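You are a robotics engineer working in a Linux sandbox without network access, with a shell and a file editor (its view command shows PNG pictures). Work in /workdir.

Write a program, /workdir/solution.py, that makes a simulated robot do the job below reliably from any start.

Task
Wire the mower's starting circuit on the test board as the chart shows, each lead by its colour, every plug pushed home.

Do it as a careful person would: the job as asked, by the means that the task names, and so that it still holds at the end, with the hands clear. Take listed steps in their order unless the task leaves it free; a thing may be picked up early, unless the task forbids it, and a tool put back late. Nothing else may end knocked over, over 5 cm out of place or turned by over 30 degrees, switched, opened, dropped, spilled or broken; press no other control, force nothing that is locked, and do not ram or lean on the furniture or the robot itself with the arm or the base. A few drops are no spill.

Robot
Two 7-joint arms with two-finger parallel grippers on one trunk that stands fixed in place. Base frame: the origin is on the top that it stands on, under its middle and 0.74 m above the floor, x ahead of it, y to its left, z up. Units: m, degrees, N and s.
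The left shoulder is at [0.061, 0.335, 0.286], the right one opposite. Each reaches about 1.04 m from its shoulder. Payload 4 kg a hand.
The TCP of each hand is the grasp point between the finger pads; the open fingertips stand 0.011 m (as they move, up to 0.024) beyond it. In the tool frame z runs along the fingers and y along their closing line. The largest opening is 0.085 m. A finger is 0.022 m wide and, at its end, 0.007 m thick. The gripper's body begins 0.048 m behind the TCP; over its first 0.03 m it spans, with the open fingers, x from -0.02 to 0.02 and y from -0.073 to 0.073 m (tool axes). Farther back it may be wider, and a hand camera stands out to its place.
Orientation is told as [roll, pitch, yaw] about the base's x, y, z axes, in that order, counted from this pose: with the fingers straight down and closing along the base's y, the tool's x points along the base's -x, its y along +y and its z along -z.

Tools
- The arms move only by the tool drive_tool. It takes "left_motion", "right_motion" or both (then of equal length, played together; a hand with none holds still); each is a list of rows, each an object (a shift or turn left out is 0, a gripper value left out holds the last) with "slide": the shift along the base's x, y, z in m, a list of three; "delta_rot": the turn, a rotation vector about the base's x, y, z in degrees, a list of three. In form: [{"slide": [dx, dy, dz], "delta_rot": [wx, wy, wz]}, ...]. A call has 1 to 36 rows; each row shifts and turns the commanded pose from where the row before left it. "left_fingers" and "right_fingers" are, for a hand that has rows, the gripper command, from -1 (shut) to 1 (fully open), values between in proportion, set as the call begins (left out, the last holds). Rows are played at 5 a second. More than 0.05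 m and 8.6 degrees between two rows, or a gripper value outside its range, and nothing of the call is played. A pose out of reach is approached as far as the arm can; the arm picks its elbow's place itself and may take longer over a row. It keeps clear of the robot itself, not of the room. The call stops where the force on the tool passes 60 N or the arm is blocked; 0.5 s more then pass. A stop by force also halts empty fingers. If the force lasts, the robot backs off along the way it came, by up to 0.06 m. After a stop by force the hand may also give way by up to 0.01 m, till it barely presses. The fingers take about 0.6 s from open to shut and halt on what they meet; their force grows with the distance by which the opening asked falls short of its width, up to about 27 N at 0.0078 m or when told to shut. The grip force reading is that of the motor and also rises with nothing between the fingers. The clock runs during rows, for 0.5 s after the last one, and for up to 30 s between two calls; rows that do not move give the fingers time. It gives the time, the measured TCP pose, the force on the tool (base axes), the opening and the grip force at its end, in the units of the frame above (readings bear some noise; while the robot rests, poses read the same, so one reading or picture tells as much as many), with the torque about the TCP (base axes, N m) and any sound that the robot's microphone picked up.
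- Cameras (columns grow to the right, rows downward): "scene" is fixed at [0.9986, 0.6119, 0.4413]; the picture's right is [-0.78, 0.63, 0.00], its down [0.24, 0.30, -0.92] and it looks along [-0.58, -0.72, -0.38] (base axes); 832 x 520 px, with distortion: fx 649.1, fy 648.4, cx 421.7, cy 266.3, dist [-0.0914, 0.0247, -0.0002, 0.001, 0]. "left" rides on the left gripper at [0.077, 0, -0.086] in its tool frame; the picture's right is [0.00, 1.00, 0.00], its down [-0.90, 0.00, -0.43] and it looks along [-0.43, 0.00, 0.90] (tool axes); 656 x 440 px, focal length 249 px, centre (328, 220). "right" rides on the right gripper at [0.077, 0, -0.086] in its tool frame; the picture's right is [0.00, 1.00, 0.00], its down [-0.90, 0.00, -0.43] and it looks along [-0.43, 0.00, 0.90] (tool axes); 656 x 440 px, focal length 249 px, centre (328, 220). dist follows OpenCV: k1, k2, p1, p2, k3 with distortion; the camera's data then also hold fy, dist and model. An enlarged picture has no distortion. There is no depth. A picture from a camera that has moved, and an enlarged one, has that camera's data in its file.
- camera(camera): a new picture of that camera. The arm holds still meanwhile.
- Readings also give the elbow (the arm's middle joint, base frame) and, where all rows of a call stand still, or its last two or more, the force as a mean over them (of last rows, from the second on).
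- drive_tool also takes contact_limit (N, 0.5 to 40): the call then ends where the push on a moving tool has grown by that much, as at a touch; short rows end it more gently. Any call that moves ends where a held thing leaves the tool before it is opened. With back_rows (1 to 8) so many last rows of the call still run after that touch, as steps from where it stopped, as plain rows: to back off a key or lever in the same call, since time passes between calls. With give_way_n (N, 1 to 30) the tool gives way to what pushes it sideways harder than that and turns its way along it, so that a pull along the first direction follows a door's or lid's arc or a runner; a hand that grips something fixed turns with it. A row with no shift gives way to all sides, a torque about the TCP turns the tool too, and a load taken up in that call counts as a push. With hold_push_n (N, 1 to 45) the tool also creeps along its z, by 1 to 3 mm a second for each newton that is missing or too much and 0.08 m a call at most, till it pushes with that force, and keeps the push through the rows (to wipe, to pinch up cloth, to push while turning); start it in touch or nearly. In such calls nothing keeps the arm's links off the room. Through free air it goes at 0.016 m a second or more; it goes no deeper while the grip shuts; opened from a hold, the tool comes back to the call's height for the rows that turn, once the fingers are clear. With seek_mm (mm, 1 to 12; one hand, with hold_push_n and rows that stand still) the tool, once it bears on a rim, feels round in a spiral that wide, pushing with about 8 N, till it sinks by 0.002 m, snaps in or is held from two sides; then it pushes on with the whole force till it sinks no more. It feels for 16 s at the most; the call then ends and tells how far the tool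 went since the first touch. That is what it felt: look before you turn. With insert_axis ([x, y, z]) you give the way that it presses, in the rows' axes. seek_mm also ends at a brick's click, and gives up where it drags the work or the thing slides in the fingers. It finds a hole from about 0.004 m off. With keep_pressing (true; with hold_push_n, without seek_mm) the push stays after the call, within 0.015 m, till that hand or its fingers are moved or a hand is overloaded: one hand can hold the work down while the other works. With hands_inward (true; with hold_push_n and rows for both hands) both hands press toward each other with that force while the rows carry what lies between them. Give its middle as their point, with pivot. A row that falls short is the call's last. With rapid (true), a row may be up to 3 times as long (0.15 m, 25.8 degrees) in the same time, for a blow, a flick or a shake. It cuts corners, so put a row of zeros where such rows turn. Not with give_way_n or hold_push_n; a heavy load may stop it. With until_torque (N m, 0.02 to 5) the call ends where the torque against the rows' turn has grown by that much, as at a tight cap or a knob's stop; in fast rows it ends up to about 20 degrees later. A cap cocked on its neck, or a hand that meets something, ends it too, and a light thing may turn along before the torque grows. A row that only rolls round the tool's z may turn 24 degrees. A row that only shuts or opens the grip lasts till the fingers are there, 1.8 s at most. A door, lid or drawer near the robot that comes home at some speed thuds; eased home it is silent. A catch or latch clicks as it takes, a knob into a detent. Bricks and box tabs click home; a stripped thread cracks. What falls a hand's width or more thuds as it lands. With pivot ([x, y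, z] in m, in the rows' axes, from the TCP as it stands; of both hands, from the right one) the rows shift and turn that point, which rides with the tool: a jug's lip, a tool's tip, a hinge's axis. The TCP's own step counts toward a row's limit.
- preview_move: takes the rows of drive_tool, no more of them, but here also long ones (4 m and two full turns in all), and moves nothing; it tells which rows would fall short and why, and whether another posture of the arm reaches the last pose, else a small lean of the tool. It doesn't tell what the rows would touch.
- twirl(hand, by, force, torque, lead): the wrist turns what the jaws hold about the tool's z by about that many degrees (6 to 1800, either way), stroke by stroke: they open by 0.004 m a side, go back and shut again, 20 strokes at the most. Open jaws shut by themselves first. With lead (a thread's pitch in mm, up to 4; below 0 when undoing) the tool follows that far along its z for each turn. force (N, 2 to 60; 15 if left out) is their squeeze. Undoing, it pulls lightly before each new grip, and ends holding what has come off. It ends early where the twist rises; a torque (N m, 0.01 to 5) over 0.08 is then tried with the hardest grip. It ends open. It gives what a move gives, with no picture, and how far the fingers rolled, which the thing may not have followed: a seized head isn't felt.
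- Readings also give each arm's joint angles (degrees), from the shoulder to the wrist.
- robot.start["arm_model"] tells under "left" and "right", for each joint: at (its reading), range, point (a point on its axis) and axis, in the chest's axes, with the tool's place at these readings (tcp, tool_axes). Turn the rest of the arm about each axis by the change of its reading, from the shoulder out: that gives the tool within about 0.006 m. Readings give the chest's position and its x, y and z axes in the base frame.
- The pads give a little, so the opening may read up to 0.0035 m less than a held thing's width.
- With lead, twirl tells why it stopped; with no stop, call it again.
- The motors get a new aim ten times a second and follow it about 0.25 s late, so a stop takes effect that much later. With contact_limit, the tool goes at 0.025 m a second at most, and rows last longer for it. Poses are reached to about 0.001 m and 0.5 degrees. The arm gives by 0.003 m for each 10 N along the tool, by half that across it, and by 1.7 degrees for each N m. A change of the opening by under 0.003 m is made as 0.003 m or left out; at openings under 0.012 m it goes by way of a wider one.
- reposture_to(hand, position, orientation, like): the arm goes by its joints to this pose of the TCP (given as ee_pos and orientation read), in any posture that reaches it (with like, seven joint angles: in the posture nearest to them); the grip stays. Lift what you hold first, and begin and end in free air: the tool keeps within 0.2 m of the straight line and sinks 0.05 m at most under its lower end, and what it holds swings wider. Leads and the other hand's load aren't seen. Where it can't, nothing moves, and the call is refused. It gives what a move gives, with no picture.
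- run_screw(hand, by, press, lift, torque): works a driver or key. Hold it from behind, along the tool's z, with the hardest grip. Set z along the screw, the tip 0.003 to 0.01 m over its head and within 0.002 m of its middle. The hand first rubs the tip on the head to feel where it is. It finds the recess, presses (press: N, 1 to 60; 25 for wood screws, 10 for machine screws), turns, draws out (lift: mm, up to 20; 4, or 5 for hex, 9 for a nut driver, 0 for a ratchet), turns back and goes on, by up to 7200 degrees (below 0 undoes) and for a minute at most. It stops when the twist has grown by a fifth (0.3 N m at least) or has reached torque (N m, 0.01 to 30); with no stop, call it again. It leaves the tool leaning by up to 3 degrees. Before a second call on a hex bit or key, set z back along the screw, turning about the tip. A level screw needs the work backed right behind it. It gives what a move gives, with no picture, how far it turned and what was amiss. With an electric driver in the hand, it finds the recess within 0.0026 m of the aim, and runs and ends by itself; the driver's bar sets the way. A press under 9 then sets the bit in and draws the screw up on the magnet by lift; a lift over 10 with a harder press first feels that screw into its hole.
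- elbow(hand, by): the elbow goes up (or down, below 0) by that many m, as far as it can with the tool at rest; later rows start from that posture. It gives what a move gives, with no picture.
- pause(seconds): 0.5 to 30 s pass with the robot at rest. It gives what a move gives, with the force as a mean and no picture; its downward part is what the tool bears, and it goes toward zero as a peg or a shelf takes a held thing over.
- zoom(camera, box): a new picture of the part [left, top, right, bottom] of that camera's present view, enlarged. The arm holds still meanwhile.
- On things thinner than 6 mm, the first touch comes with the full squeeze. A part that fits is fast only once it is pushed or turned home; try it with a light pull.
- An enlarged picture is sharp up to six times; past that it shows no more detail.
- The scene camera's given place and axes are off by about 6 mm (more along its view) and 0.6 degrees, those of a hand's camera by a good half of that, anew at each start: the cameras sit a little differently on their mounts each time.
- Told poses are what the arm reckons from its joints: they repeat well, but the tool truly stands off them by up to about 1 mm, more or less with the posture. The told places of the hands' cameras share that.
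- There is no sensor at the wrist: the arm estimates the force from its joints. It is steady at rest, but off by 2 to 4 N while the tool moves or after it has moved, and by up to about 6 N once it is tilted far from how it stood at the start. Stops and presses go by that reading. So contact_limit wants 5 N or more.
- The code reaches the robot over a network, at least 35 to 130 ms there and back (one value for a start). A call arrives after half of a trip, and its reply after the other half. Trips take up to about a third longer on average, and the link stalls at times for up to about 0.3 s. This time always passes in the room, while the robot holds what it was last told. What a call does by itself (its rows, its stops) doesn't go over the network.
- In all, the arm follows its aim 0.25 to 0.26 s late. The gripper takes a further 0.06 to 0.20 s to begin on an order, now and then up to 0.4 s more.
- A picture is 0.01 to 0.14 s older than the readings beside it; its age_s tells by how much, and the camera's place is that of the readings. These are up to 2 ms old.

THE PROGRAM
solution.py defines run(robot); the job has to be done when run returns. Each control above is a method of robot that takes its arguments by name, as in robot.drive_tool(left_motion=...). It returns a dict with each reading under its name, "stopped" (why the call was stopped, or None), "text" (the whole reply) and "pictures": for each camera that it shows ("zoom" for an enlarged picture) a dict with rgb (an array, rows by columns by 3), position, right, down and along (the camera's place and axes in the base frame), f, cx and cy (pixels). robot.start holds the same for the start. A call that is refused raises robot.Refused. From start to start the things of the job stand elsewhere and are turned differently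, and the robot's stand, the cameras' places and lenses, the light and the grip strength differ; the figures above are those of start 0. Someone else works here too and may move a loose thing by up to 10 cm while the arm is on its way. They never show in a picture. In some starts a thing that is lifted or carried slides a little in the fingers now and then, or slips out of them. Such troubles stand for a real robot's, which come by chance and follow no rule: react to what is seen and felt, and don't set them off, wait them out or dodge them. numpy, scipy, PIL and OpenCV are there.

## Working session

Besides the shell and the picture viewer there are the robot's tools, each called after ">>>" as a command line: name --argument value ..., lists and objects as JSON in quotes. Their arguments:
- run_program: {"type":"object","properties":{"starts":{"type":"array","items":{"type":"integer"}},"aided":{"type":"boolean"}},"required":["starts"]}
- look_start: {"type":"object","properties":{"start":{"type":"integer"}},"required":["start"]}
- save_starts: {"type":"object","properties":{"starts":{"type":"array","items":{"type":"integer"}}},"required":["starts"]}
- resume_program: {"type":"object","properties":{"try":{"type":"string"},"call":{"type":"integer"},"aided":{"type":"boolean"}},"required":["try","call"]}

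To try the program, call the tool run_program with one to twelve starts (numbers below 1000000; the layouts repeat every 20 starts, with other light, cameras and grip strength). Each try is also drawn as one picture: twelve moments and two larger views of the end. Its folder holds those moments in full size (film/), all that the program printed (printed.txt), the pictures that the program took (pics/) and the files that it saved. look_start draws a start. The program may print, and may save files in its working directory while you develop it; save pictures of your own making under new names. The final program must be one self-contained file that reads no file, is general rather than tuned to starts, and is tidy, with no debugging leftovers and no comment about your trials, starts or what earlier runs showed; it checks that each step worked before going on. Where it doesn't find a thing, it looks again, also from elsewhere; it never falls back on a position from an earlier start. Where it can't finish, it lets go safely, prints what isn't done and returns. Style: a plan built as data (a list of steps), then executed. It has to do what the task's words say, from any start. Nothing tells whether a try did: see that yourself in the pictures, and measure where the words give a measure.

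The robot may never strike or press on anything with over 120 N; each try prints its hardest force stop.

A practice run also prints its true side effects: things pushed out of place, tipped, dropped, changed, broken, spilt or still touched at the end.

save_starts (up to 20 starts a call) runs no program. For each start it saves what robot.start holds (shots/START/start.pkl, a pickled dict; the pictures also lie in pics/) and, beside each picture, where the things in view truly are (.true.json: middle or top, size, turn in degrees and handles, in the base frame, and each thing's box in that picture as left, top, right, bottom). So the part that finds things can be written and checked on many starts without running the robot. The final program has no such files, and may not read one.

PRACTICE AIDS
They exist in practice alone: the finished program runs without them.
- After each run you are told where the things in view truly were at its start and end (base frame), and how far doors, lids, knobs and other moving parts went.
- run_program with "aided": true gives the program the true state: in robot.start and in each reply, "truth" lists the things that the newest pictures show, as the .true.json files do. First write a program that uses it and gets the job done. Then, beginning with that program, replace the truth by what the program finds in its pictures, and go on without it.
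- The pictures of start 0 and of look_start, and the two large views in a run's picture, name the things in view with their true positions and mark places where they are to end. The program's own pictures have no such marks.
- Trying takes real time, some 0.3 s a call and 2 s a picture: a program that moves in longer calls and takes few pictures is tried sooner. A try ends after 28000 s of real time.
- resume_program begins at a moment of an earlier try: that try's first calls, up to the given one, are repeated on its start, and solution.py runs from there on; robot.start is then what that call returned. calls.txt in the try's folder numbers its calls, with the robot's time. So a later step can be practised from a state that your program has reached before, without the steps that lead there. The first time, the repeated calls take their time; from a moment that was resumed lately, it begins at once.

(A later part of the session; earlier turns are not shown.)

>>> run_program --starts '[802,804,805,806,807,808,809,810,811,812,815,816]' --aided true

```text
start 802: the program ran to its end; ended at 1336 s after 752 calls; force stops 0; side effects: none; picture: runs/041_start802/film.png
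truly, at the start (base frame, m): red lead middle [0.172, -0.95, 0.0]; red plug middle [0.292, -0.913, 0.006], turned 118.0 degrees; red plug middle [0.269, -0.871, 0.006], turned 118.0 degrees; blue lead middle [0.291, -0.254, 0.003]; blue plug middle [0.367, -0.331, 0.006], turned 73.0 degrees; blue plug middle [0.381, -0.285, 0.006], turned 73.0 degrees; black lead middle [0.102, -0.845, 0.003]; black plug middle [0.215, -0.792, 0.006], turned 126.0 degrees; black plug middle [0.187, -0.753, 0.006], turned 126.0 degrees; yellow lead middle [0.177, -0.096, 0.003]; yellow plug middle [0.275, -0.166, 0.006], turned 66.0 degrees; yellow plug middle [0.295, -0.123, 0.006], turned 66.0 degrees; wiring chart middle [-0.056, -0.614, 0.133], turned 78.0 degrees; rusty rewind spring middle [0.332, 0.09, 0.006], turned 90.0 degrees
truly, at the end (base frame, m): red lead middle [0.115, -0.501, 0.141]; red plug middle [0.161, -0.601, 0.109], turned 103.0 degrees; red plug middle [0.156, -0.4, 0.083], turned -165.0 degrees; blue lead middle [0.201, -0.417, 0.159]; blue plug middle [0.156, -0.354, 0.091], turned 124.0 degrees; blue plug middle [0.266, -0.446, 0.071], turned -176.0 degrees; black lead middle [0.102, -0.845, 0.003]; black plug middle [0.215, -0.792, 0.006], turned 126.0 degrees; black plug middle [0.187, -0.753, 0.006], turned 126.0 degrees; yellow lead middle [0.216, -0.472, 0.084]; yellow plug middle [0.156, -0.446, 0.083], turned 120.0 degrees; yellow plug middle [0.266, -0.588, 0.063], turned 115.0 degrees; rope reel middle [0.212, 0.21, 0.014], turned 90.0 degrees; yellow scrap tray middle [0.142, 0.06, 0.014], turned 90.0 degrees; rusty rewind spring middle [0.332, 0.09, 0.006], turned 90.0 degrees; wiring chart middle [-0.056, -0.614, 0.133], turned 78.0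 degrees
aborted in wire the blue lead
plugged 4 doubted {} failures [0, 0, 6, 0]

start 804: the program ran to its end; ended at 1267 s after 711 calls; force stops 0; side effects: none; picture: runs/041_start804/film.png
truly, at the start (base frame, m): red lead middle [0.448, -0.452, 0.003]; red plug middle [0.563, -0.502, 0.006], turned 77.0 degrees; red plug middle [0.574, -0.455, 0.006], turned 77.0 degrees; blue lead middle [0.473, 0.128, 0.003]; blue plug middle [0.57, 0.091, 0.006], turned 109.0 degrees; blue plug middle [0.554, 0.136, 0.006], turned 109.0 degrees; black lead middle [0.434, -0.379, 0.003]; black plug middle [0.553, -0.417, 0.006], turned 83.0 degrees; black plug middle [0.559, -0.37, 0.006], turned 83.0 degrees; yellow lead middle [0.379, 0.263, 0.003]; yellow plug middle [0.498, 0.248, 0.006], turned 94.0 degrees; yellow plug middle [0.495, 0.296, 0.006], turned 94.0 degrees; wiring chart middle [0.171, -0.002, 0.133], turned 89.0 degrees
truly, at the end (base frame, m): red lead middle [0.323, -0.099, 0.169]; red plug middle [0.361, -0.201, 0.109], turned 168.0 degrees; red plug middle [0.356, 0.0, 0.083], turned -145.0 degrees; blue lead middle [0.4, -0.023, 0.119]; blue plug middle [0.356, 0.046, 0.083], turned 106.0 degrees; blue plug middle [0.466, -0.047, 0.063], turned -149.0 degrees; black lead middle [0.413, -0.215, 0.092]; black plug middle [0.466, -0.093, 0.063], turned -15.0 degrees; black plug middle [0.361, -0.269, 0.109], turned 118.0 degrees; yellow lead middle [0.438, -0.079, 0.093]; yellow plug middle [0.356, -0.046, 0.083], turned 58.0 degrees; yellow plug middle [0.466, -0.188, 0.063], turned -157.0 degrees; leaflet middle [0.093, 0.79, 0.133], turned 90.0 degrees
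All four leads are wired as the chart shows.
plugged 8 doubted {} failures [0, 0, 3, 0]

start 805: the program ran to its end; ended at 1310 s after 743 calls; force stops 0; side effects: none; picture: runs/041_start805/film.png
truly, at the start (base frame, m): red lead middle [0.163, -0.916, 0.003]; red plug middle [0.287, -0.925, 0.006], turned 97.0 degrees; red plug middle [0.282, -0.878, 0.006], turned 97.0 degrees; blue lead middle [0.122, -0.231, 0.003]; blue plug middle [0.226, -0.251, 0.006], turned 92.0 degrees; blue plug middle [0.224, -0.203, 0.006], turned 92.0 degrees; black lead middle [0.252, -0.736, 0.003]; black plug middle [0.369, -0.767, 0.006], turned 77.0 degrees; black plug middle [0.379, -0.72, 0.006], turned 77.0 degrees; yellow lead middle [0.259, -0.198, 0.003]; yellow plug middle [0.37, -0.241, 0.006], turned 117.0 degrees; yellow plug middle [0.348, -0.198, 0.006], turned 117.0 degrees; rusty rewind spring middle [0.332, 0.09, 0.006], turned 90.0 degrees; wiring chart middle [-0.132, -0.526, 0.133], turned 92.0 degrees
truly, at the end (base frame, m): red lead middle [0.114, -0.502, 0.129]; red plug middle [0.161, -0.601, 0.109], turned 99.0 degrees; red plug middle [0.156, -0.4, 0.083], turned 167.0 degrees; blue lead middle [0.204, -0.417, 0.151]; blue plug middle [0.156, -0.354, 0.083], turned 118.0 degrees; blue plug middle [0.266, -0.447, 0.063], turned -174.0 degrees; black lead middle [0.216, -0.621, 0.093]; black plug middle [0.266, -0.493, 0.063], turned 9.0 degrees; black plug middle [0.161, -0.669, 0.109], turned 97.0 degrees; yellow lead middle [0.235, -0.487, 0.09]; yellow plug middle [0.266, -0.588, 0.063], turned 7.0 degrees; yellow plug middle [0.156, -0.446, 0.083], turned -76.0 degrees
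All four leads are wired as the chart shows.
plugged 8 doubted {} failures [0, 0, 0, 0]

start 806: the program ran to its end; ended at 1129 s after 656 calls; force stops 0; side effects: none; picture: runs/041_start806/film.png
truly, at the start (base frame, m): red lead middle [0.109, -0.839, 0.003]; red plug middle [0.233, -0.838, 0.006], turned 98.0 degrees; red plug middle [0.226, -0.79, 0.006], turned 98.0 degrees; blue lead middle [0.149, -0.223, 0.003]; blue plug middle [0.253, -0.243, 0.006], turned 92.0 degrees; blue plug middle [0.251, -0.195, 0.006], turned 92.0 degrees; black lead middle [0.219, -0.775, 0.003]; black plug middle [0.341, -0.789, 0.006], turned 88.0 degrees; black plug middle [0.343, -0.742, 0.006], turned 88.0 degrees; yellow lead middle [0.252, -0.11, 0.003]; yellow plug middle [0.372, -0.112, 0.006], turned 100.0 degrees; yellow plug middle [0.364, -0.065, 0.006], turned 100.0 degrees; wiring chart middle [-0.066, -0.627, 0.133], turned 102.0 degrees; rusty rewind spring middle [0.332, 0.09, 0.006], turned 90.0 degrees
truly, at the end (base frame, m): red lead middle [0.123, -0.497, 0.175]; red plug middle [0.156, -0.4, 0.084], turned 20.0 degrees; red plug middle [0.161, -0.601, 0.109], turned 120.0 degrees; blue lead middle [0.204, -0.416, 0.153]; blue plug middle [0.156, -0.354, 0.083], turned 130.0 degrees; blue plug middle [0.266, -0.447, 0.063], turned -176.0 degrees; black lead middle [0.162, -0.559, 0.156]; black plug middle [0.266, -0.493, 0.063], turned -165.0 degrees; black plug middle [0.161, -0.669, 0.109], turned -73.0 degrees; yellow lead middle [0.191, -0.539, 0.138]; yellow plug middle [0.266, -0.588, 0.063], turned -120.0 degrees; yellow plug middle [0.156, -0.446, 0.083], turned 59.0 degrees; wiring chart middle [-0.066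, -0.627, 0.133], turned 102.0 degrees
All four leads are wired as the chart shows.
plugged 8 doubted {} failures [0, 0, 0, 0]

start 807: the program ran to its end; ended at 1073 s after 618 calls; force stops 0; side effects: none; picture: runs/041_start807/film.png
truly, at the start (base frame, m): red lead middle [0.161, -0.848, 0.003]; red plug middle [0.276, -0.897, 0.006], turned 78.0 degrees; red plug middle [0.286, -0.85, 0.006], turned 78.0 degrees; blue lead middle [0.118, -0.246, 0.003]; blue plug middle [0.223, -0.26, 0.006], turned 96.0 degrees; blue plug middle [0.219, -0.212, 0.006], turned 96.0 degrees; black lead middle [0.261, -0.818, 0.003]; black plug middle [0.386, -0.837, 0.006], turned 121.0 degrees; black plug middle [0.361, -0.796, 0.006], turned 121.0 degrees; yellow lead middle [0.137, -0.052, 0.003]; yellow plug middle [0.239, -0.112, 0.006], turned 68.0 degrees; yellow plug middle [0.257, -0.068, 0.006], turned 68.0 degrees; wiring chart middle [-0.1, -0.627, 0.133], turned 102.0 degrees; rusty rewind spring middle [0.332, 0.09, 0.006], turned 90.0 degrees
truly, at the end (base frame, m): red lead middle [0.112, -0.498, 0.159]; red plug middle [0.156, -0.4, 0.083], turned 23.0 degrees; red plug middle [0.161, -0.601, 0.109], turned 100.0 degrees; blue lead middle [0.193, -0.428, 0.142]; blue plug middle [0.156, -0.354, 0.083], turned 154.0 degrees; blue plug middle [0.266, -0.447, 0.063], turned -176.0 degrees; black lead middle [0.16, -0.557, 0.138]; black plug middle [0.266, -0.493, 0.063], turned 70.0 degrees; black plug middle [0.161, -0.669, 0.11], turned 120.0 degrees; yellow lead middle [0.182, -0.545, 0.134]; yellow plug middle [0.266, -0.588, 0.063], turned 16.0 degrees; yellow plug middle [0.156, -0.446, 0.083], turned 76.0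 degrees
All four leads are wired as the chart shows.
plugged 8 doubted {} failures [0, 0, 1, 0]

start 808: the program ran to its end; ended at 2297 s after 1347 calls; force stops 0; side effects: none; picture: runs/041_start808/film.png
truly, at the start (base frame, m): red lead middle [0.129, -0.926, 0.003]; red plug middle [0.254, -0.92, 0.006], turned 104.0 degrees; red plug middle [0.242, -0.873, 0.006], turned 104.0 degrees; blue lead middle [0.207, -0.189, 0.003]; blue plug middle [0.303, -0.234, 0.006], turned 78.0 degrees; blue plug middle [0.313, -0.188, 0.006], turned 78.0 degrees; black lead middle [0.266, -0.749, 0.003]; black plug middle [0.38, -0.733, 0.006], turned 95.0 degrees; black plug middle [0.376, -0.685, 0.006], turned 95.0 degrees; yellow lead middle [0.113, -0.09, 0.003]; yellow plug middle [0.232, -0.106, 0.006], turned 94.0 degrees; yellow plug middle [0.229, -0.058, 0.006], turned 94.0 degrees; rusty rewind spring middle [0.332, 0.09, 0.006], turned 90.0 degrees; yellow scrap tray middle [0.142, 0.06, 0.014], turned 90.0 degrees; rope reel middle [0.212, 0.21, 0.014], turned 90.0 degrees
truly, at the end (base frame, m): red lead middle [0.114, -0.502, 0.135]; red plug middle [0.161, -0.601, 0.109], turned 101.0 degrees; red plug middle [0.156, -0.4, 0.083], turned -171.0 degrees; blue lead middle [0.214, -0.337, 0.081]; blue plug middle [0.156, -0.354, 0.083], turned 14.0 degrees; blue plug middle [0.255, -0.43, 0.071], turned 91.0 degrees; black lead middle [0.244, -0.616, 0.105]; black plug middle [0.266, -0.493, 0.063], turned 14.0 degrees; black plug middle [0.161, -0.669, 0.109], turned 119.0 degrees; yellow lead middle [0.214, -0.472, 0.091]; yellow plug middle [0.266, -0.588, 0.063], turned -131.0 degrees; yellow plug middle [0.156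, -0.446, 0.083], turned 73.0 degrees; wiring chart middle [-0.055, -0.612, 0.133], turned 97.0 degrees
TROUBLE in wire the blue lead it took too many attempts
aborted in wire the blue lead
plugged 7 doubted {'motor +': 'proud'} failures [1, 0, 5, 0]

start 809: the program ran to its end; ended at 2176 s after 1263 calls; force stops 0; side effects: tb blue lead is still touched; picture: runs/041_start809/film.png
truly, at the start (base frame, m): red lead middle [0.232, -0.842, 0.003]; red plug middle [0.334, -0.898, 0.006], turned 57.0 degrees; red plug middle [0.36, -0.858, 0.006], turned 57.0 degrees; blue lead middle [0.299, -0.262, 0.003]; blue plug middle [0.363, -0.343, 0.006], turned 94.0 degrees; blue plug middle [0.36, -0.295, 0.006], turned 94.0 degrees; black lead middle [0.12, -0.775, 0.003]; black plug middle [0.239, -0.814, 0.006], turned 83.0 degrees; black plug middle [0.245, -0.766, 0.006], turned 83.0 degrees; yellow lead middle [0.185, -0.141, 0.003]; yellow plug middle [0.305, -0.132, 0.006], turned 106.0 degrees; yellow plug middle [0.292, -0.085, 0.006], turned 106.0 degrees; wiring chart middle [-0.086, -0.612, 0.133], turned 89.0 degrees; rusty rewind spring middle [0.332, 0.09, 0.006], turned 90.0 degrees
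truly, at the end (base frame, m): red lead middle [0.119, -0.503, 0.156]; red plug middle [0.161, -0.601, 0.109], turned 116.0 degrees; red plug middle [0.156, -0.4, 0.084], turned -165.0 degrees; blue lead middle [0.176, -0.296, 0.09]; blue plug middle [0.158, -0.236, 0.006], turned -35.0 degrees; blue plug middle [0.156, -0.354, 0.083], turned 109.0 degrees; black lead middle [0.202, -0.565, 0.173]; black plug middle [0.266, -0.493, 0.063], turned 17.0 degrees; black plug middle [0.161, -0.669, 0.109], turned 110.0 degrees; yellow lead middle [0.204, -0.485, 0.087]; yellow plug middle [0.266, -0.588, 0.063], turned 1.0 degrees; yellow plug middle [0.156, -0.446, 0.083], turned 139.0 degrees; yellow scrap tray middle [0.142, 0.06, 0.014], turned 90.0 degrees; rusty rewind spring middle [0.332, 0.09, 0.006], turned 90.0 degrees; wiring chart middle [-0.086, -0.612, 0.133], turned 89.0 degrees
TROUBLE in wire the blue lead it took too many attempts
aborted in wire the blue lead
plugged 7 doubted {} failures [0, 0, 6, 0]

start 810: the program ran to its end; ended at 1051 s after 628 calls; force stops 0; side effects: none; picture: runs/041_start810/film.png
truly, at the start (base frame, m): red lead middle [0.183, -0.836, 0.003]; red plug middle [0.28, -0.915, 0.006], turned 62.0 degrees; red plug middle [0.303, -0.873, 0.006], turned 62.0 degrees; blue lead middle [0.182, -0.238, 0.003]; blue plug middle [0.285, -0.264, 0.006], turned 89.0 degrees; blue plug middle [0.285, -0.216, 0.006], turned 89.0 degrees; black lead middle [0.117, -0.731, 0.008]; black plug middle [0.217, -0.796, 0.006], turned 67.0 degrees; black plug middle [0.236, -0.752, 0.006], turned 67.0 degrees; yellow lead middle [0.143, -0.042, 0.003]; yellow plug middle [0.25, -0.088, 0.006], turned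 71.0 degrees; yellow plug middle [0.265, -0.043, 0.006], turned 71.0 degrees; rusty rewind spring middle [0.332, 0.09, 0.006], turned 90.0 degrees
truly, at the end (base frame, m): red lead middle [0.114, -0.502, 0.139]; red plug middle [0.161, -0.601, 0.11], turned 108.0 degrees; red plug middle [0.156, -0.4, 0.083], turned -139.0 degrees; blue lead middle [0.206, -0.413, 0.154]; blue plug middle [0.156, -0.354, 0.083], turned 113.0 degrees; blue plug middle [0.266, -0.447, 0.063], turned -164.0 degrees; black lead middle [0.219, -0.633, 0.122]; black plug middle [0.266, -0.493, 0.063], turned 41.0 degrees; black plug middle [0.161, -0.669, 0.109], turned 136.0 degrees; yellow lead middle [0.179, -0.547, 0.128]; yellow plug middle [0.266, -0.588, 0.063], turned 5.0 degrees; yellow plug middle [0.156, -0.446, 0.083], turned 69.0 degrees; wiring chart middle [-0.069, -0.632, 0.133], turned 102.0 degrees
All four leads are wired as the chart shows.
plugged 8 doubted {} failures [0, 0, 0, 0]

start 811: the program ran to its end; ended at 911 s after 493 calls; force stops 0; side effects: none; picture: runs/041_start811/film.png
truly, at the start (base frame, m): red lead middle [0.441, -0.526, 0.003]; red plug middle [0.566, -0.519, 0.006], turned 104.0 degrees; red plug middle [0.554, -0.472, 0.006], turned 104.0 degrees; blue lead middle [0.479, 0.2, 0.003]; blue plug middle [0.576, 0.162, 0.006], turned 78.0 degrees; blue plug middle [0.586, 0.209, 0.006], turned 78.0 degrees; black lead middle [0.37, -0.416, 0.003]; black plug middle [0.494, -0.401, 0.006], turned 107.0 degrees; black plug middle [0.48, -0.355, 0.006], turned 107.0 degrees; yellow lead middle [0.33, 0.326, 0.003]; yellow plug middle [0.413, 0.239, 0.006], turned 55.0 degrees; yellow plug middle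 [0.44, 0.279, 0.006], turned 55.0 degrees; wiring chart middle [0.168, 0.005, 0.133], turned 87.0 degrees
truly, at the end (base frame, m): red lead middle [0.317, -0.1, 0.158]; red plug middle [0.361, -0.201, 0.109], turned 151.0 degrees; red plug middle [0.356, 0.0, 0.083], turned -146.0 degrees; blue lead middle [0.421, 0.022, 0.159]; blue plug middle [0.356, 0.046, 0.083], turned 72.0 degrees; blue plug middle [0.466, -0.047, 0.063], turned 100.0 degrees; black lead middle [0.382, -0.209, 0.131]; black plug middle [0.466, -0.093, 0.063], turned 23.0 degrees; black plug middle [0.361, -0.269, 0.109], turned -13.0 degrees; yellow lead middle [0.423, -0.101, 0.098]; yellow plug middle [0.356, -0.046, 0.083], turned 60.0 degrees; yellow plug middle [0.466, -0.188, 0.063], turned -157.0 degrees
All four leads are wired as the chart shows.
plugged 8 doubted {} failures [0, 0, 0, 0]

start 812: the program ran to its end; ended at 1415 s after 795 calls; force stops 0; side effects: none; picture: runs/041_start812/film.png
truly, at the start (base frame, m): red lead middle [0.445, -0.432, 0.003]; red plug middle [0.57, -0.425, 0.006], turned 104.0 degrees; red plug middle [0.558, -0.378, 0.006], turned 104.0 degrees; blue lead middle [0.497, 0.231, 0.003]; blue plug middle [0.579, 0.165, 0.006], turned 98.0 degrees; blue plug middle [0.573, 0.213, 0.006], turned 98.0 degrees; black lead middle [0.31, -0.282, 0.003]; black plug middle [0.435, -0.29, 0.006], turned 97.0 degrees; black plug middle [0.429, -0.242, 0.006], turned 97.0 degrees; yellow lead middle [0.313, 0.45, 0.003]; yellow plug middle [0.406, 0.375, 0.006], turned 62.0 degrees; yellow plug middle [0.429, 0.417, 0.006], turned 61.0 degrees; wiring chart middle [0.175, -0.029, 0.133], turned 95.0 degrees
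truly, at the end (base frame, m): red lead middle [0.339, 0.002, 0.181]; red plug middle [0.361, -0.101, 0.109], turned -168.0 degrees; red plug middle [0.356, 0.1, 0.083], turned -157.0 degrees; blue lead middle [0.432, 0.138, 0.092]; blue plug middle [0.356, 0.146, 0.083], turned 106.0 degrees; blue plug middle [0.466, 0.053, 0.063], turned 72.0 degrees; black lead middle [0.31, -0.232, 0.071]; black plug middle [0.443, -0.272, 0.006], turned 79.0 degrees; black plug middle [0.361, -0.169, 0.109], turned 110.0 degrees; yellow lead middle [0.442, 0.028, 0.098]; yellow plug middle [0.356, 0.054, 0.083], turned 26.0 degrees; yellow plug middle [0.466, -0.088, 0.063], turned 136.0 degrees; wiring chart middle [0.175, -0.029, 0.133], turned 95.0 degrees
aborted in wire the black lead
plugged 7 doubted {} failures [2, 0, 3, 1]

start 815: the program ran to its end; ended at 1389 s after 790 calls; force stops 0; side effects: none; picture: runs/041_start815/film.png
truly, at the start (base frame, m): red lead middle [0.105, -0.66, 0.003]; red plug middle [0.228, -0.682, 0.006], turned 91.0 degrees; red plug middle [0.227, -0.634, 0.006], turned 91.0 degrees; blue lead middle [0.242, -0.158, 0.003]; blue plug middle [0.35, -0.14, 0.006], turned 128.0 degrees; blue plug middle [0.321, -0.103, 0.006], turned 128.0 degrees; black lead middle [0.259, -0.737, 0.003]; black plug middle [0.377, -0.695, 0.006], turned 120.0 degrees; black plug middle [0.352, -0.654, 0.006], turned 120.0 degrees; yellow lead middle [0.179, -0.007, 0.003]; yellow plug middle [0.3, -0.004, 0.006], turned 103.0 degrees; yellow plug middle [0.289, 0.043, 0.006], turned 103.0 degrees; rusty rewind spring middle [0.332, 0.19, 0.006], turned 90.0 degrees; yellow scrap tray middle [0.142, 0.16, 0.014], turned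 90.0 degrees
truly, at the end (base frame, m): red lead middle [0.126, -0.398, 0.178]; red plug middle [0.156, -0.3, 0.083], turned 31.0 degrees; red plug middle [0.161, -0.501, 0.109], turned 133.0 degrees; blue lead middle [0.446, -0.184, -0.149]; blue plug middle [0.403, -0.171, 0.009], turned -89.0 degrees; black lead middle [0.259, -0.736, 0.003]; black plug middle [0.378, -0.694, 0.006], turned 119.0 degrees; black plug middle [0.352, -0.654, 0.006], turned 120.0 degrees; yellow lead middle [0.184, -0.439, 0.144]; yellow plug middle [0.266, -0.488, 0.063], turned 18.0 degrees; yellow plug middle [0.156, -0.346, 0.083], turned 89.0 degrees
aborted in wire the blue lead
plugged 4 doubted {} failures [0, 0, 6, 0]

start 816: the program ran to its end; ended at 1106 s after 628 calls; force stops 0; side effects: none; picture: runs/041_start816/film.png
truly, at the start (base frame, m): red lead middle [0.1, -0.816, 0.003]; red plug middle [0.224, -0.827, 0.006], turned 96.0 degrees; red plug middle [0.22, -0.779, 0.006], turned 96.0 degrees; blue lead middle [0.25, -0.163, 0.003]; blue plug middle [0.356, -0.18, 0.006], turned 100.0 degrees; blue plug middle [0.347, -0.133, 0.006], turned 100.0 degrees; black lead middle [0.159, -0.652, 0.003]; black plug middle [0.277, -0.69, 0.006], turned 80.0 degrees; black plug middle [0.286, -0.643, 0.006], turned 80.0 degrees; yellow lead middle [0.2, -0.027, 0.003]; yellow plug middle [0.312, -0.07, 0.006], turned 80.0 degrees; yellow plug middle [0.32, -0.023, 0.006], turned 80.0 degrees; rusty rewind spring middle [0.332, 0.19, 0.006], turned 90.0 degrees
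truly, at the end (base frame, m): red lead middle [0.124, -0.404, 0.139]; red plug middle [0.161, -0.501, 0.109], turned -100.0 degrees; red plug middle [0.156, -0.3, 0.084], turned 44.0 degrees; blue lead middle [0.228, -0.279, 0.156]; blue plug middle [0.156, -0.254, 0.083], turned 95.0 degrees; blue plug middle [0.266, -0.347, 0.063], turned 91.0 degrees; black lead middle [0.209, -0.469, 0.171]; black plug middle [0.266, -0.393, 0.064], turned 16.0 degrees; black plug middle [0.161, -0.569, 0.109], turned 107.0 degrees; yellow lead middle [0.205, -0.389, 0.077]; yellow plug middle [0.156, -0.346, 0.083], turned 57.0 degrees; yellow plug middle [0.266, -0.488, 0.063], turned -143.0 degrees
All four leads are wired as the chart shows.
plugged 8 doubted {} failures [0, 0, 0, 0]
```

```bash
cd /workdir; cat w/sum.sh; for n in 802 804 815; do echo "=== $n"; awk '/== wire the blue/{f=1} /== wire the black/{f=0} f' runs/041_start$n/notes.txt | grep -vE "load|settle|prior|option|gap mm|FALSE" | cut -c1-200; done
```

```text
#!/bin/bash
# compact story of a run
grep -E "== wire|\] move|TROUBLE|SEATED|peck|in\?|pressed|pinch|SHAKE|REFUSED" $1/notes.txt | sed -E 's/^\[([0-9]+) t[0-9]+\] +/\1 /' | python3 -c "
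import sys,re
for l in sys.stdin:
    c,r=l.strip().split(' ',1)
    if r.startswith('=='): print('\n'+r,end='')
    elif r.startswith('move'):
        a,b=[eval(x) for x in re.findall(r'\[[^]]*\]',r)]; print(f'\n {c} {r.split()[1][0]} {r.split()[2]} ({a[5]:.0f},{a[6]:.0f},{a[7]*1000:.0f})'+(f' lay {b[:2]} {b[3]:.0f}' if b[4]<60 else f' dir {b[3]:.0f}'),end='')
    elif r.startswith('peck'): print(' p%.1f'%float(r.split()[-1]),end='')
    elif r.startswith('in?'): s=r.split(); print(f' in({s[1][0]},{float(s[2]):.1f},{float(s[-1]):.0f})',end='')
    elif r.startswith('pressed'): s=r.split(); print(f' P{s[1]}{s[2][0]}',end='')
    elif r.startswith('pinch'): print(f' n{float(r.split()[1])*1000:.1f}',end='')
    else: print(f' | {c} '+r.replace('TROUBLE','!').replace('SEATED ','').replace('.','')[:70],end='')
print()"
=== 802
[391 t695] == wire the blue lead
[397 t700]    found blue TRUE 0.68 0.78 0.66 [0.164, 0.214, 0.006] -17 1.3
[398 t700]    found blue TRUE 0.64 0.75 0.68 [0.15, 0.169, 0.006] -17 0.9
[398 t700] move right 5.4 [0.376, -0.285, 0.006, -17.0, 1.0, 0.0, 180.0, 0.0] [0.352, -0.119, 0.006, -32.0, 0.0, 0.0, 180.0, 0.0]
[406 t723] close [0.74, 0.8] 0.68 [ 0.8918  0.6373 -0.5723]
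[406 t723]    lying 0.68 err(along,y,w) [-0.1 -0.1 -0.4] tilt 89.5 true tilt 90 yaw 74.0 z 0.006
[411 t732]    held 1.38 err(along,y,w) [-0.2 -0.2 -0.6] tilt 89.7 true tilt 90 yaw 73.0 z 0.046
[428 t756]    found blue TRUE 0.7 0.8 0.64 [0.142, 0.379, 0.006] -19 1.1
[429 t756]    found blue TRUE 0.59 0.72 0.66 [0.09, 0.297, 0.006] -41 0.2
[429 t756] move left 3.6 [0.303, -0.202, 0.006, -41.0, 1.0, 23.0, 180.0, 0.0] [0.156, -0.354, 0.094, 30.0, 90.0, 23.0, 180.0, 0.0]
[440 t777] close [0.74, 0.71] 0.7 [ 0.8785 -0.8694 -0.868 ]
[440 t777]    lying 0.7 err(along,y,w) [ 1.1 -0.2 -0.9] tilt 89.5 true tilt 90 yaw 50.0 z 0.006
[445 t786]    held 1.2 err(along,y,w) [ 0.3 -0.1 -0.9] tilt 89.7 true tilt 90 yaw 50.0 z 0.046
[454 t798]    held 1.36 err(along,y,w) [ 0.  0. -0.] tilt 1.3 true tilt 1 yaw 123.0 z 0.11
[455 t798] socket 0.72 [-0.4964  0.1324  0.1613] cord 0.07998
[458 t805] peck [0. 0. 0.] depth 4.744
[460 t808]    pressed 10 - [-0.6  0.3  0.4]
[461 t808]    held 1.43 err(along,y,w) [-0.1 -0.1  0.1] tilt 0.6 true tilt 1 yaw 124.0 z 0.09
[461 t808]    in? True 7.09 0.6351
[464 t817]    pressed 22 snap [ 0.3 -0.4  0.6]
[467 t822]    pinch 0.0089 0.5
[470 t830] SEATED solenoid OUT [0. 0. 0.]
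[483 t843]    found blue TRUE 0.69 0.77 0.67 [-0.019, 0.268, 0.006] 34 3
[483 t843] move left 2.6 [0.194, -0.231, 0.006, 34.0, 1.0, -20.0, 180.0, 0.0] [0.292, -0.199, 0.006, 45.0, 0.0, -20.0, 180.0, 0.0]
[489 t858] close [0.59, 0.67] 0.56 [0.6197 1.352  3.7832]
[489 t858]    lying 0.56 err(along,y,w) [-0.1  0.2 -0.3] tilt 70.3 true tilt 71 yaw 147.0 z 0.009
[489 t858] TROUBLE its plug lies askew
[489 t858] move left 2.8 [0.195, -0.23, 0.01, 33.0, 20.0, 15.0, 180.0, 0.007] [0.266, -0.447, 0.074, 60.0, 90.0, 15.0, 180.0, 0.007]
[495 t866] close [0.64, 0.67] 0.65 [-0.1646 -0.109   0.862 ]
[495 t866]    lying 0.65 err(along,y,w) [-0.6  0.2  0.5] tilt 70.6 true tilt 71 yaw 147.0 z 0.009
[500 t875]    held 1.45 err(along,y,w) [-0.8  0.1  0.3] tilt 71.1 true tilt 72 yaw 147.0 z 0.049
[509 t886]    held 1.43 err(along,y,w) [-0.5 -0.1 -0.5] tilt 0.7 true tilt 1 yaw -156.0 z 0.089
[510 t886] socket 0.78 [-0.0694 -0.7224  0.3511] cord 0.03638
[514 t893] peck [0. 0. 0.] depth 4.003
[517 t899]    pressed 10 - [0.4 0.5 0. ]
[518 t899]    held 1.35 err(along,y,w) [-0.2  0.6 -0.2] tilt 1.0 true tilt 2 yaw -159.0 z 0.069
[518 t899]    in? True 8.178 0.997
[523 t906]    pinch 0.0076 42.1
[529 t923]    pressed 32 - [-0.7  0.6  2.2]
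[532 t927]    pinch 0.0076 42.2
[538 t941]    pressed 42 - [-0.1  3.1  0.7]
[541 t949] SEATED motor + [0. 0. 6.]
[541 t949] move right 0.1 [0.266, -0.447, 0.081, 255.0, 90.0, 60.0, 0.0, 0.0] [0.266, -0.447, 0.081, 255.0, 90.0, 60.0, 0.0, 0.0]
[551 t971]    pinch 0.0119 17.5
[555 t976]    pinch 0.0041 38.3
[559 t981]    pinch 0.0116 19.8
[564 t987]    pinch 0.0116 17.8
[566 t995] move right 7.6 [0.266, -0.447, 0.067, 285.0, 90.0, 37.0, 180.0, 0.0] [0.112, -0.199, 0.006, 165.0, 0.0, 37.0, 180.0, 0.0]
[575 t1018]    held 1.18 err(along,y,w) [ 5.3 -0.3 -2.3] tilt 2.1 true tilt 1 yaw -176.0 z 0.109
[579 t1025] REFUSED reposture_to reposture_to was refused: it found no way there; nothing moved
[588 t1044] SHAKE True None
[593 t1054] TROUBLE reposture_to was refused: it found no way there; nothing moved
[610 t1073] TROUBLE no loose plug of it was found
[645 t1127] trace [[0, 0, 0, 3, 3, 3, 3, 3, 3, 3, 3, 3, 3, 3, 3, 3, 3, 3, 3, 3, 3, 3, 3, 3], [0, 0, 3, 3, 3, 3, 3, 3, 3, 3, 3, 3, 3, 3, 3, 3, 3, 3, 3, 3, 3, 3, 3, 3], [3, 0, 3, 3, 3, 3, 3, 3, 3, 3, 3,
[645 t1127] handles []
[645 t1127] TROUBLE neither its plug nor its cord can be gripped
[645 t1127] move left 2.9 [0.156, -0.354, 0.087, 45.0, 90.0, 23.0, 180.0, 0.0] [0.092, -0.14, 0.006, 180.0, 0.0, 23.0, 180.0, 0.0]
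[654 t1160]    held 1.38 err(along,y,w) [ 0.2  0.2 -0.5] tilt 0.2 true tilt 0 yaw 125.0 z 0.123
[656 t1162] REFUSED reposture_to reposture_to was refused: it found no way there; nothing moved
[663 t1176] SHAKE True None
[665 t1180] TROUBLE reposture_to was refused: it found no way there; nothing moved
[706 t1250] TROUBLE no loose plug of it was found
[752 t1335] TROUBLE no loose plug of it was found
=== 804
[271 t490] == wire the blue lead
[277 t497]    found blue TRUE 0.86 0.88 0.65 [0.135, 0.235, 0.006] 15 1
[278 t497]    found blue TRUE 0.71 0.75 0.64 [0.153, 0.189, 0.006] 18 0.9
[279 t497] move left 2.2 [0.547, 0.136, 0.006, 15.0, -3.0, 0.0, 0.0, 0.0] [0.512, 0.281, 0.006, 15.0, 0.0, 0.0, 0.0, 0.0]
[289 t519] close [0.89, 0.86] 0.64 [ 0.5921 -0.5011  0.0205]
[289 t519]    lying 0.64 err(along,y,w) [-0.4  0.3 -0.3] tilt 89.5 true tilt 90 yaw 105.0 z 0.006
[294 t528]    held 0.78 err(along,y,w) [-0.4  0.5  0.4] tilt 88.8 true tilt 90 yaw 105.0 z 0.046
[311 t551]    found blue TRUE 0.8 0.84 0.65 [0.1, 0.378, 0.006] 24 1.2
[312 t551]    found blue TRUE 0.58 0.54 0.64 [0.085, 0.264, 0.006] -8 0.5
[319 t556]    found blue TRUE 0.82 0.88 0.64 [0.1, 0.379, 0.006] 24 1.3
[320 t556]    found blue TRUE 0.54 0.59 0.64 [0.085, 0.264, 0.006] -9 0.6
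[346 t605] move right 2 [0.512, 0.28, 0.006, 24.0, 3.0, 37.0, 180.0, 0.0] [0.356, 0.046, 0.094, -15.0, 90.0, 37.0, 180.0, 0.0]
[353 t622] close [0.65, 0.67] 0.64 [ 0.9779 -0.1835 -0.2851]
[353 t622]    lying 0.64 err(along,y,w) [-0.5 -0.4  0. ] tilt 89.7 true tilt 90 yaw 115.0 z 0.006
[358 t630]    held 1.31 err(along,y,w) [ 0.7  0.3 -0.4] tilt 90.0 true tilt 90 yaw 114.0 z 0.047
[367 t642]    held 1.3 err(along,y,w) [ 0.1  0.3 -0.3] tilt 0.5 true tilt 0 yaw 75.0 z 0.109
[368 t642] socket 0.45 [0.0197 0.3992 0.0155] cord 0.03792
[371 t648] peck [0. 0. 0.] depth 7.63
[372 t648]    held 1.41 err(along,y,w) [ 0.7  0.1 -0.3] tilt 0.4 true tilt 1 yaw 75.0 z 0.09
[372 t648]    in? True 7.711 0.3654
[375 t655]    pressed 22 snap [-0.9 -1.3  0.3]
[380 t662]    pinch 0.0092 0.3
[383 t670] SEATED solenoid OUT [0. 0. 0.]
[397 t696]    found blue TRUE 0.75 0.75 0.61 [-0.033, 0.234, 0.006] 46 3.4
[397 t696] move right 2.4 [0.379, 0.135, 0.006, 46.0, 1.0, 15.0, 180.0, 0.0] [0.466, -0.047, 0.074, -60.0, 90.0, 15.0, 180.0, 0.0]
[407 t719] close [] 0.53 [ 3.4769 -0.4052  4.5272]
[407 t719]    lying 0.53 err(along,y,w) [-0.4 -0.2  0.3] tilt 70.9 true tilt 71 yaw 123.0 z 0.009
[407 t719] TROUBLE its plug lies askew
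[407 t719] move right 2.2 [0.382, 0.134, 0.011, 52.0, 19.0, 37.0, 180.0, 0.0] [0.466, -0.047, 0.074, -30.0, 90.0, 37.0, 180.0, 0.0]
[413 t726] close [] 0.35 [ 1.7774  1.5559 -1.569 ]
[413 t726] TROUBLE its plug isn't where it was seen
[423 t744]    found blue TRUE 0.67 0.66 0.62 [-0.066, 0.22, 0.006] 52 7.1
[438 t786] trace [[3, 3, 3, 3, 3, 0, 0, 0, 0, 0, 0, 0, 0, 0, 0, 10, 10, 10, 10, 0, 0, 0, 0, 0], [3, 3, 3, 3, 3, 0, 0, 5, 7, 9, 10, 10, 10, 10, 10, 10, 10, 10, 10, 10, 10, 10, 10, 10], [3, 3, 3, 3, 3, 
[438 t786] handles []
[438 t786] TROUBLE neither its plug nor its cord can be gripped
[438 t786] move left 2 [0.356, 0.046, 0.087, 45.0, 90.0, 30.0, 180.0, 0.0] [0.292, 0.281, 0.006, 180.0, 0.0, 30.0, 180.0, 0.0]
[447 t818]    held 1.29 err(along,y,w) [-1.3  0.3  0.9] tilt 0.4 true tilt 1 yaw 75.0 z 0.123
[467 t856]    found blue TRUE 0.77 0.81 0.65 [-0.119, 0.381, 0.006] 176 0.4
[468 t856]    found blue TRUE 0.6 0.7 0.64 [0.011, 0.333, 0.006] 59 0.6
[469 t856] move left 2.5 [0.424, 0.234, 0.006, 59.0, -1.0, 48.0, 0.0, 0.0] [0.356, 0.046, 0.094, 15.0, 90.0, 48.0, 0.0, 0.0]
[477 t872] close [0.73, 0.73] 0.63 [ 0.5632  0.254  -0.7653]
[477 t872]    lying 0.63 err(along,y,w) [ 0.7 -0.1  0.5] tilt 89.1 true tilt 90 yaw 148.0 z 0.006
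[482 t881]    held 1.4 err(along,y,w) [ 0.2 -0.6 -1.2] tilt 87.5 true tilt 90 yaw 149.0 z 0.046
[491 t895]    held 1.39 err(along,y,w) [ 0.1 -0.3 -0.5] tilt 0.2 true tilt 3 yaw 103.0 z 0.109
[492 t895] socket 0.68 [0. 0. 0.] cord 0.05313
[494 t900] peck [0. 0. 0.] depth 6.821
[495 t900]    held 1.46 err(along,y,w) [-0.2 -0.3 -0.6] tilt 0.6 true tilt 2 yaw 102.0 z 0.09
[495 t900]    in? True 6.827 0.6058
[497 t905]    pressed 22 snap [-1.2 -0.3  2.4]
[502 t912]    pinch 0.0092 0
[505 t919] SEATED solenoid OUT [0. 0. 0.]
[510 t926]    found blue TRUE 0.59 0.62 0.63 [-0.093, 0.262, 0.006] 126 0.9
[510 t926] move left 3.6 [0.32, 0.163, 0.006, 133.0, 1.0, 37.0, 180.0, 0.0] [0.466, -0.047, 0.074, 75.0, 90.0, 37.0, 180.0, 0.0]
[517 t940] close [0.65] 0.37 [-1.2399  1.4669 -0.5703]
[517 t940]    lying 0.37 err(along,y,w) [ 1.  -3.4 -0.8] tilt 88.7 true tilt 90 yaw 36.0 z 0.006
[524 t956] SHAKE True None
[529 t965] TROUBLE there is no room for the fingers beside its plug
[533 t968]    found blue TRUE 0.7 0.7 0.53 [-0.086, 0.272, 0.006] 166 1.1
[533 t968] move right 2.8 [0.326, 0.173, 0.006, 173.0, 2.0, 37.0, 180.0, 0.0] [0.466, -0.047, 0.074, 255.0, 90.0, 37.0, 180.0, 0.0]
[544 t990] close [] 0.6 [-1.34    0.0162 -1.1298]
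[544 t990]    lying 0.6 err(along,y,w) [ 1.2 -0.7 -1. ] tilt 89.0 true tilt 90 yaw 80.0 z 0.006
[549 t999]    held 0.89 err(along,y,w) [ 0.2  1.3 -0.2] tilt 89.3 true tilt 90 yaw 81.0 z 0.045
[558 t1013]    held 0.94 err(along,y,w) [ 1.   0.3 -1.3] tilt 0.5 true tilt 2 yaw -149.0 z 0.09
[559 t1013] socket 0.35 [0.8704 0.6031 0.1969] cord 0
[563 t1020] peck [0. 0. 0.] depth 6.436
[564 t1020]    held 0.94 err(along,y,w) [ 1.6  1.1 -0.3] tilt 0.1 true tilt 2 yaw -149.0 z 0.072
[564 t1020]    in? True 6.771 0.1223
[567 t1027]    pressed 22 snap [1.8 1.6 0.8]
[570 t1032]    pinch 0.0092 0.2
[573 t1040] SEATED motor + [ 0. -0.  0.]
[573 t1040] took 604 s real
=== 815
[349 t614] == wire the blue lead
[355 t620]    found blue TRUE 0.8 0.84 0.68 [0.135, 0.255, 0.006] 38 0.8
[356 t620]    found blue TRUE 0.78 0.83 0.67 [0.103, 0.293, 0.006] 33 1.2
[356 t620] move left 2.9 [0.315, -0.105, 0.006, 33.0, -3.0, 0.0, 180.0, 0.0] [0.252, -0.019, 0.006, 33.0, 0.0, 0.0, 180.0, 0.0]
[368 t647] close [0.84, 0.78] 0.68 [ 0.6112  1.8394 -2.1069]
[368 t647]    lying 0.68 err(along,y,w) [ 0.7  0.3 -2.1] tilt 88.8 true tilt 90 yaw 123.0 z 0.006
[373 t656]    held 1.33 err(along,y,w) [ 1.1  0.4 -1.8] tilt 89.5 true tilt 90 yaw 123.0 z 0.045
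[390 t681]    found blue TRUE 0.84 0.86 0.67 [0.104, 0.268, 0.006] 13 1.4
[391 t681]    found blue TRUE 0.82 0.84 0.68 [0.041, 0.38, 0.006] 55 1.3
[391 t681] move left 2.1 [0.317, -0.131, 0.006, 13.0, 0.0, 23.0, 180.0, 0.0] [0.156, -0.254, 0.094, 15.0, 90.0, 23.0, 180.0, 0.0]
[397 t692] close [0.81, 0.8] 0.7 [ 0.9316 -0.7274 -0.3955]
[397 t692]    lying 0.7 err(along,y,w) [ 0.5  0.4 -0.5] tilt 89.8 true tilt 90 yaw 103.0 z 0.006
[402 t701]    held 1.27 err(along,y,w) [ 0.  -0.3 -1. ] tilt 89.9 true tilt 90 yaw 103.0 z 0.046
[411 t712]    held 1.37 err(along,y,w) [ 0.5  0.2 -0.3] tilt 0.5 true tilt 0 yaw 108.0 z 0.11
[412 t712] socket 0.72 [ 0.2144  0.7125 -0.1623] cord 0.007105
[416 t719] peck [0. 0. 0.] depth 5.702
[418 t722]    pressed 10 - [ 0.3 -1.7 -1.4]
[419 t722]    held 1.35 err(along,y,w) [ 1.6  0.  -0.2] tilt 0.3 true tilt 1 yaw 109.0 z 0.089
[419 t722]    in? True 9.398 0.339
[424 t730]    pinch 0.0072 25.5
[429 t742]    pressed 32 snap [-1.2  3.   1.3]
[432 t745]    pinch 0.0084 0
[435 t753] SEATED solenoid OUT [0. 0. 0.]
[441 t758]    found blue TRUE 0.76 0.81 0.7 [-0.013, 0.306, 0.006] 47 3
[441 t758] move left 2.6 [0.199, -0.093, 0.006, 47.0, -3.0, 23.0, 180.0, 0.0045000000000000005] [0.266, -0.347, 0.074, 60.0, 90.0, 23.0, 180.0, 0.0045000000000000005]
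[447 t770] close [0.61, 0.57] 0.61 [ 1.021  -0.2499  4.3521]
[447 t770]    lying 0.61 err(along,y,w) [-0.2  0.3  0.1] tilt 72.2 true tilt 71 yaw 149.0 z 0.009
[447 t770] TROUBLE its plug lies askew
[447 t770] move left 1.9 [0.2, -0.093, 0.01, 51.0, 18.0, 37.0, 180.0, 0.0] [0.266, -0.347, 0.074, 75.0, 90.0, 37.0, 180.0, 0.0]
[453 t778] close [0.57] 0.64 [ 0.2423  0.3392 -0.4493]
[453 t778]    lying 0.64 err(along,y,w) [ 0.3  0.3 -0.2] tilt 72.2 true tilt 71 yaw 149.0 z 0.009
[458 t787]    held 1.35 err(along,y,w) [ 0.8 -0.1  0. ] tilt 71.8 true tilt 72 yaw 149.0 z 0.048
[467 t799]    held 1.39 err(along,y,w) [ 1.2  0.3 -0.5] tilt 0.3 true tilt 1 yaw -178.0 z 0.09
[468 t799] socket 0.54 [-0.4352  0.1018  0.015 ] cord 0
[472 t806] peck [0. 0. 0.] depth 2.838
[475 t811]    pressed 10 - [-1.1 -1.3 -1.1]
[476 t811]    held 1.32 err(along,y,w) [ 0.6  0.5 -0.3] tilt 1.0 true tilt 1 yaw -178.0 z 0.069
[476 t811]    in? True 8.569 1.002
[480 t818]    pinch 0.0076 25.7
[487 t834]    pressed 32 - [-1.3  0.6  2.8]
[490 t839]    pinch 0.0072 25.8
[497 t858]    pressed 42 - [-1.8  0.6  3. ]
[502 t867]    held 1.34 err(along,y,w) [0.2 0.1 0.4] tilt 0.3 true tilt 1 yaw 169.0 z 0.107
[504 t868]    held 1.35 err(along,y,w) [0.8 0.5 0.4] tilt 0.2 true tilt 1 yaw 169.0 z 0.09
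[505 t868] socket 0.56 [-0.3378  0.126   0.001 ] cord 0.01163
[508 t881] swept [6 4 2 2 2 4 6 6 6 6 6 6 6]
[511 t883]    held 1.35 err(along,y,w) [-0.   0.2  0.3] tilt 0.2 true tilt 1 yaw 169.0 z 0.09
[512 t883] socket 0.53 [-0.4106  0.008   0.0367] cord 0.01512
[516 t890] peck [0. 0. 0.] depth 5.207
[518 t894]    pressed 10 - [-0.1 -0.1 -1. ]
[519 t894]    held 1.29 err(along,y,w) [ 0.8  0.7 -0.5] tilt 0.8 true tilt 1 yaw 169.0 z 0.07
[519 t894]    in? True 7.88 0.7558
[522 t900]    pinch 0.0076 25.9
[528 t915]    pressed 32 - [0.8 1.3 2. ]
[532 t921]    pinch 0.0068 25.7
[539 t940]    pressed 42 - [-0.5  0.2  2.3]
[544 t948]    held 1.3 err(along,y,w) [1.3 0.2 0.5] tilt 1.5 true tilt 2 yaw 166.0 z 0.108
[557 t974] SHAKE True None
[562 t982] TROUBLE its plug doesn't go home in motor +
[585 t1009] TROUBLE no loose plug of it was found
[591 t1018] move left 3.3 [0.118, -0.172, 0.006, 117.0, 1.0, -20.0, 180.0, 0.0] [0.192, -0.119, 0.006, 165.0, 0.0, -20.0, 180.0, 0.0]
[602 t1043] close [] 0.19 [-3.3497 -4.546   6.3791]
[602 t1043] TROUBLE its plug isn't where it was seen
[602 t1043] move left 3.1 [0.156, -0.254, 0.087, 60.0, 90.0, 30.0, 180.0, 0.0] [0.112, -0.099, 0.006, 210.0, 0.0, 30.0, 180.0, 0.0]
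[611 t1074]    held 1.35 err(along,y,w) [ 0.9 -0.3  0.7] tilt 0.4 true tilt 1 yaw 106.0 z 0.124
[613 t1076] REFUSED reposture_to reposture_to was refused: it found no way there; nothing moved
[620 t1091] SHAKE True None
[625 t1100] TROUBLE reposture_to was refused: it found no way there; nothing moved
[669 t1166] move right 3.8 [0.101, -0.175, 0.006, 80.0, -2.0, -40.0, 180.0, 0.0] [0.172, -0.059, 0.006, 80.0, 0.0, -40.0, 180.0, 0.0]
[677 t1185] close [] 0.18 [-4.7156 -8.7534 -0.8253]
[677 t1185] TROUBLE its plug isn't where it was seen
[683 t1191]    found blue TRUE 0.76 0.8 0.62 [-0.101, 0.224, 0.006] 114 9.4
[723 t1254] move right 7.1 [0.11, -0.179, 0.006, 105.0, 1.0, -20.0, 180.0, 0.0] [0.392, -0.198, 0.006, 270.0, 0.0, -20.0, 180.0, 0.0]
[732 t1279] close [0.78] 0.33 [ 4.6878  3.4558 -1.3475]
[732 t1279]    lying 0.33 err(along,y,w) [-0.4  0.4 -4.2] tilt 86.9 true tilt 71 yaw 171.0 z 0.009
[737 t1288]    held 1.27 err(along,y,w) [ 4.2  1.  -9.2] tilt 66.1 true tilt 62 yaw 162.0 z 0.052
[756 t1329]    found blue TRUE 0.58 0.59 0.62 [0.197, 0.226, 0.006] 179 4
[790 t1388] TROUBLE no loose plug of it was found
```

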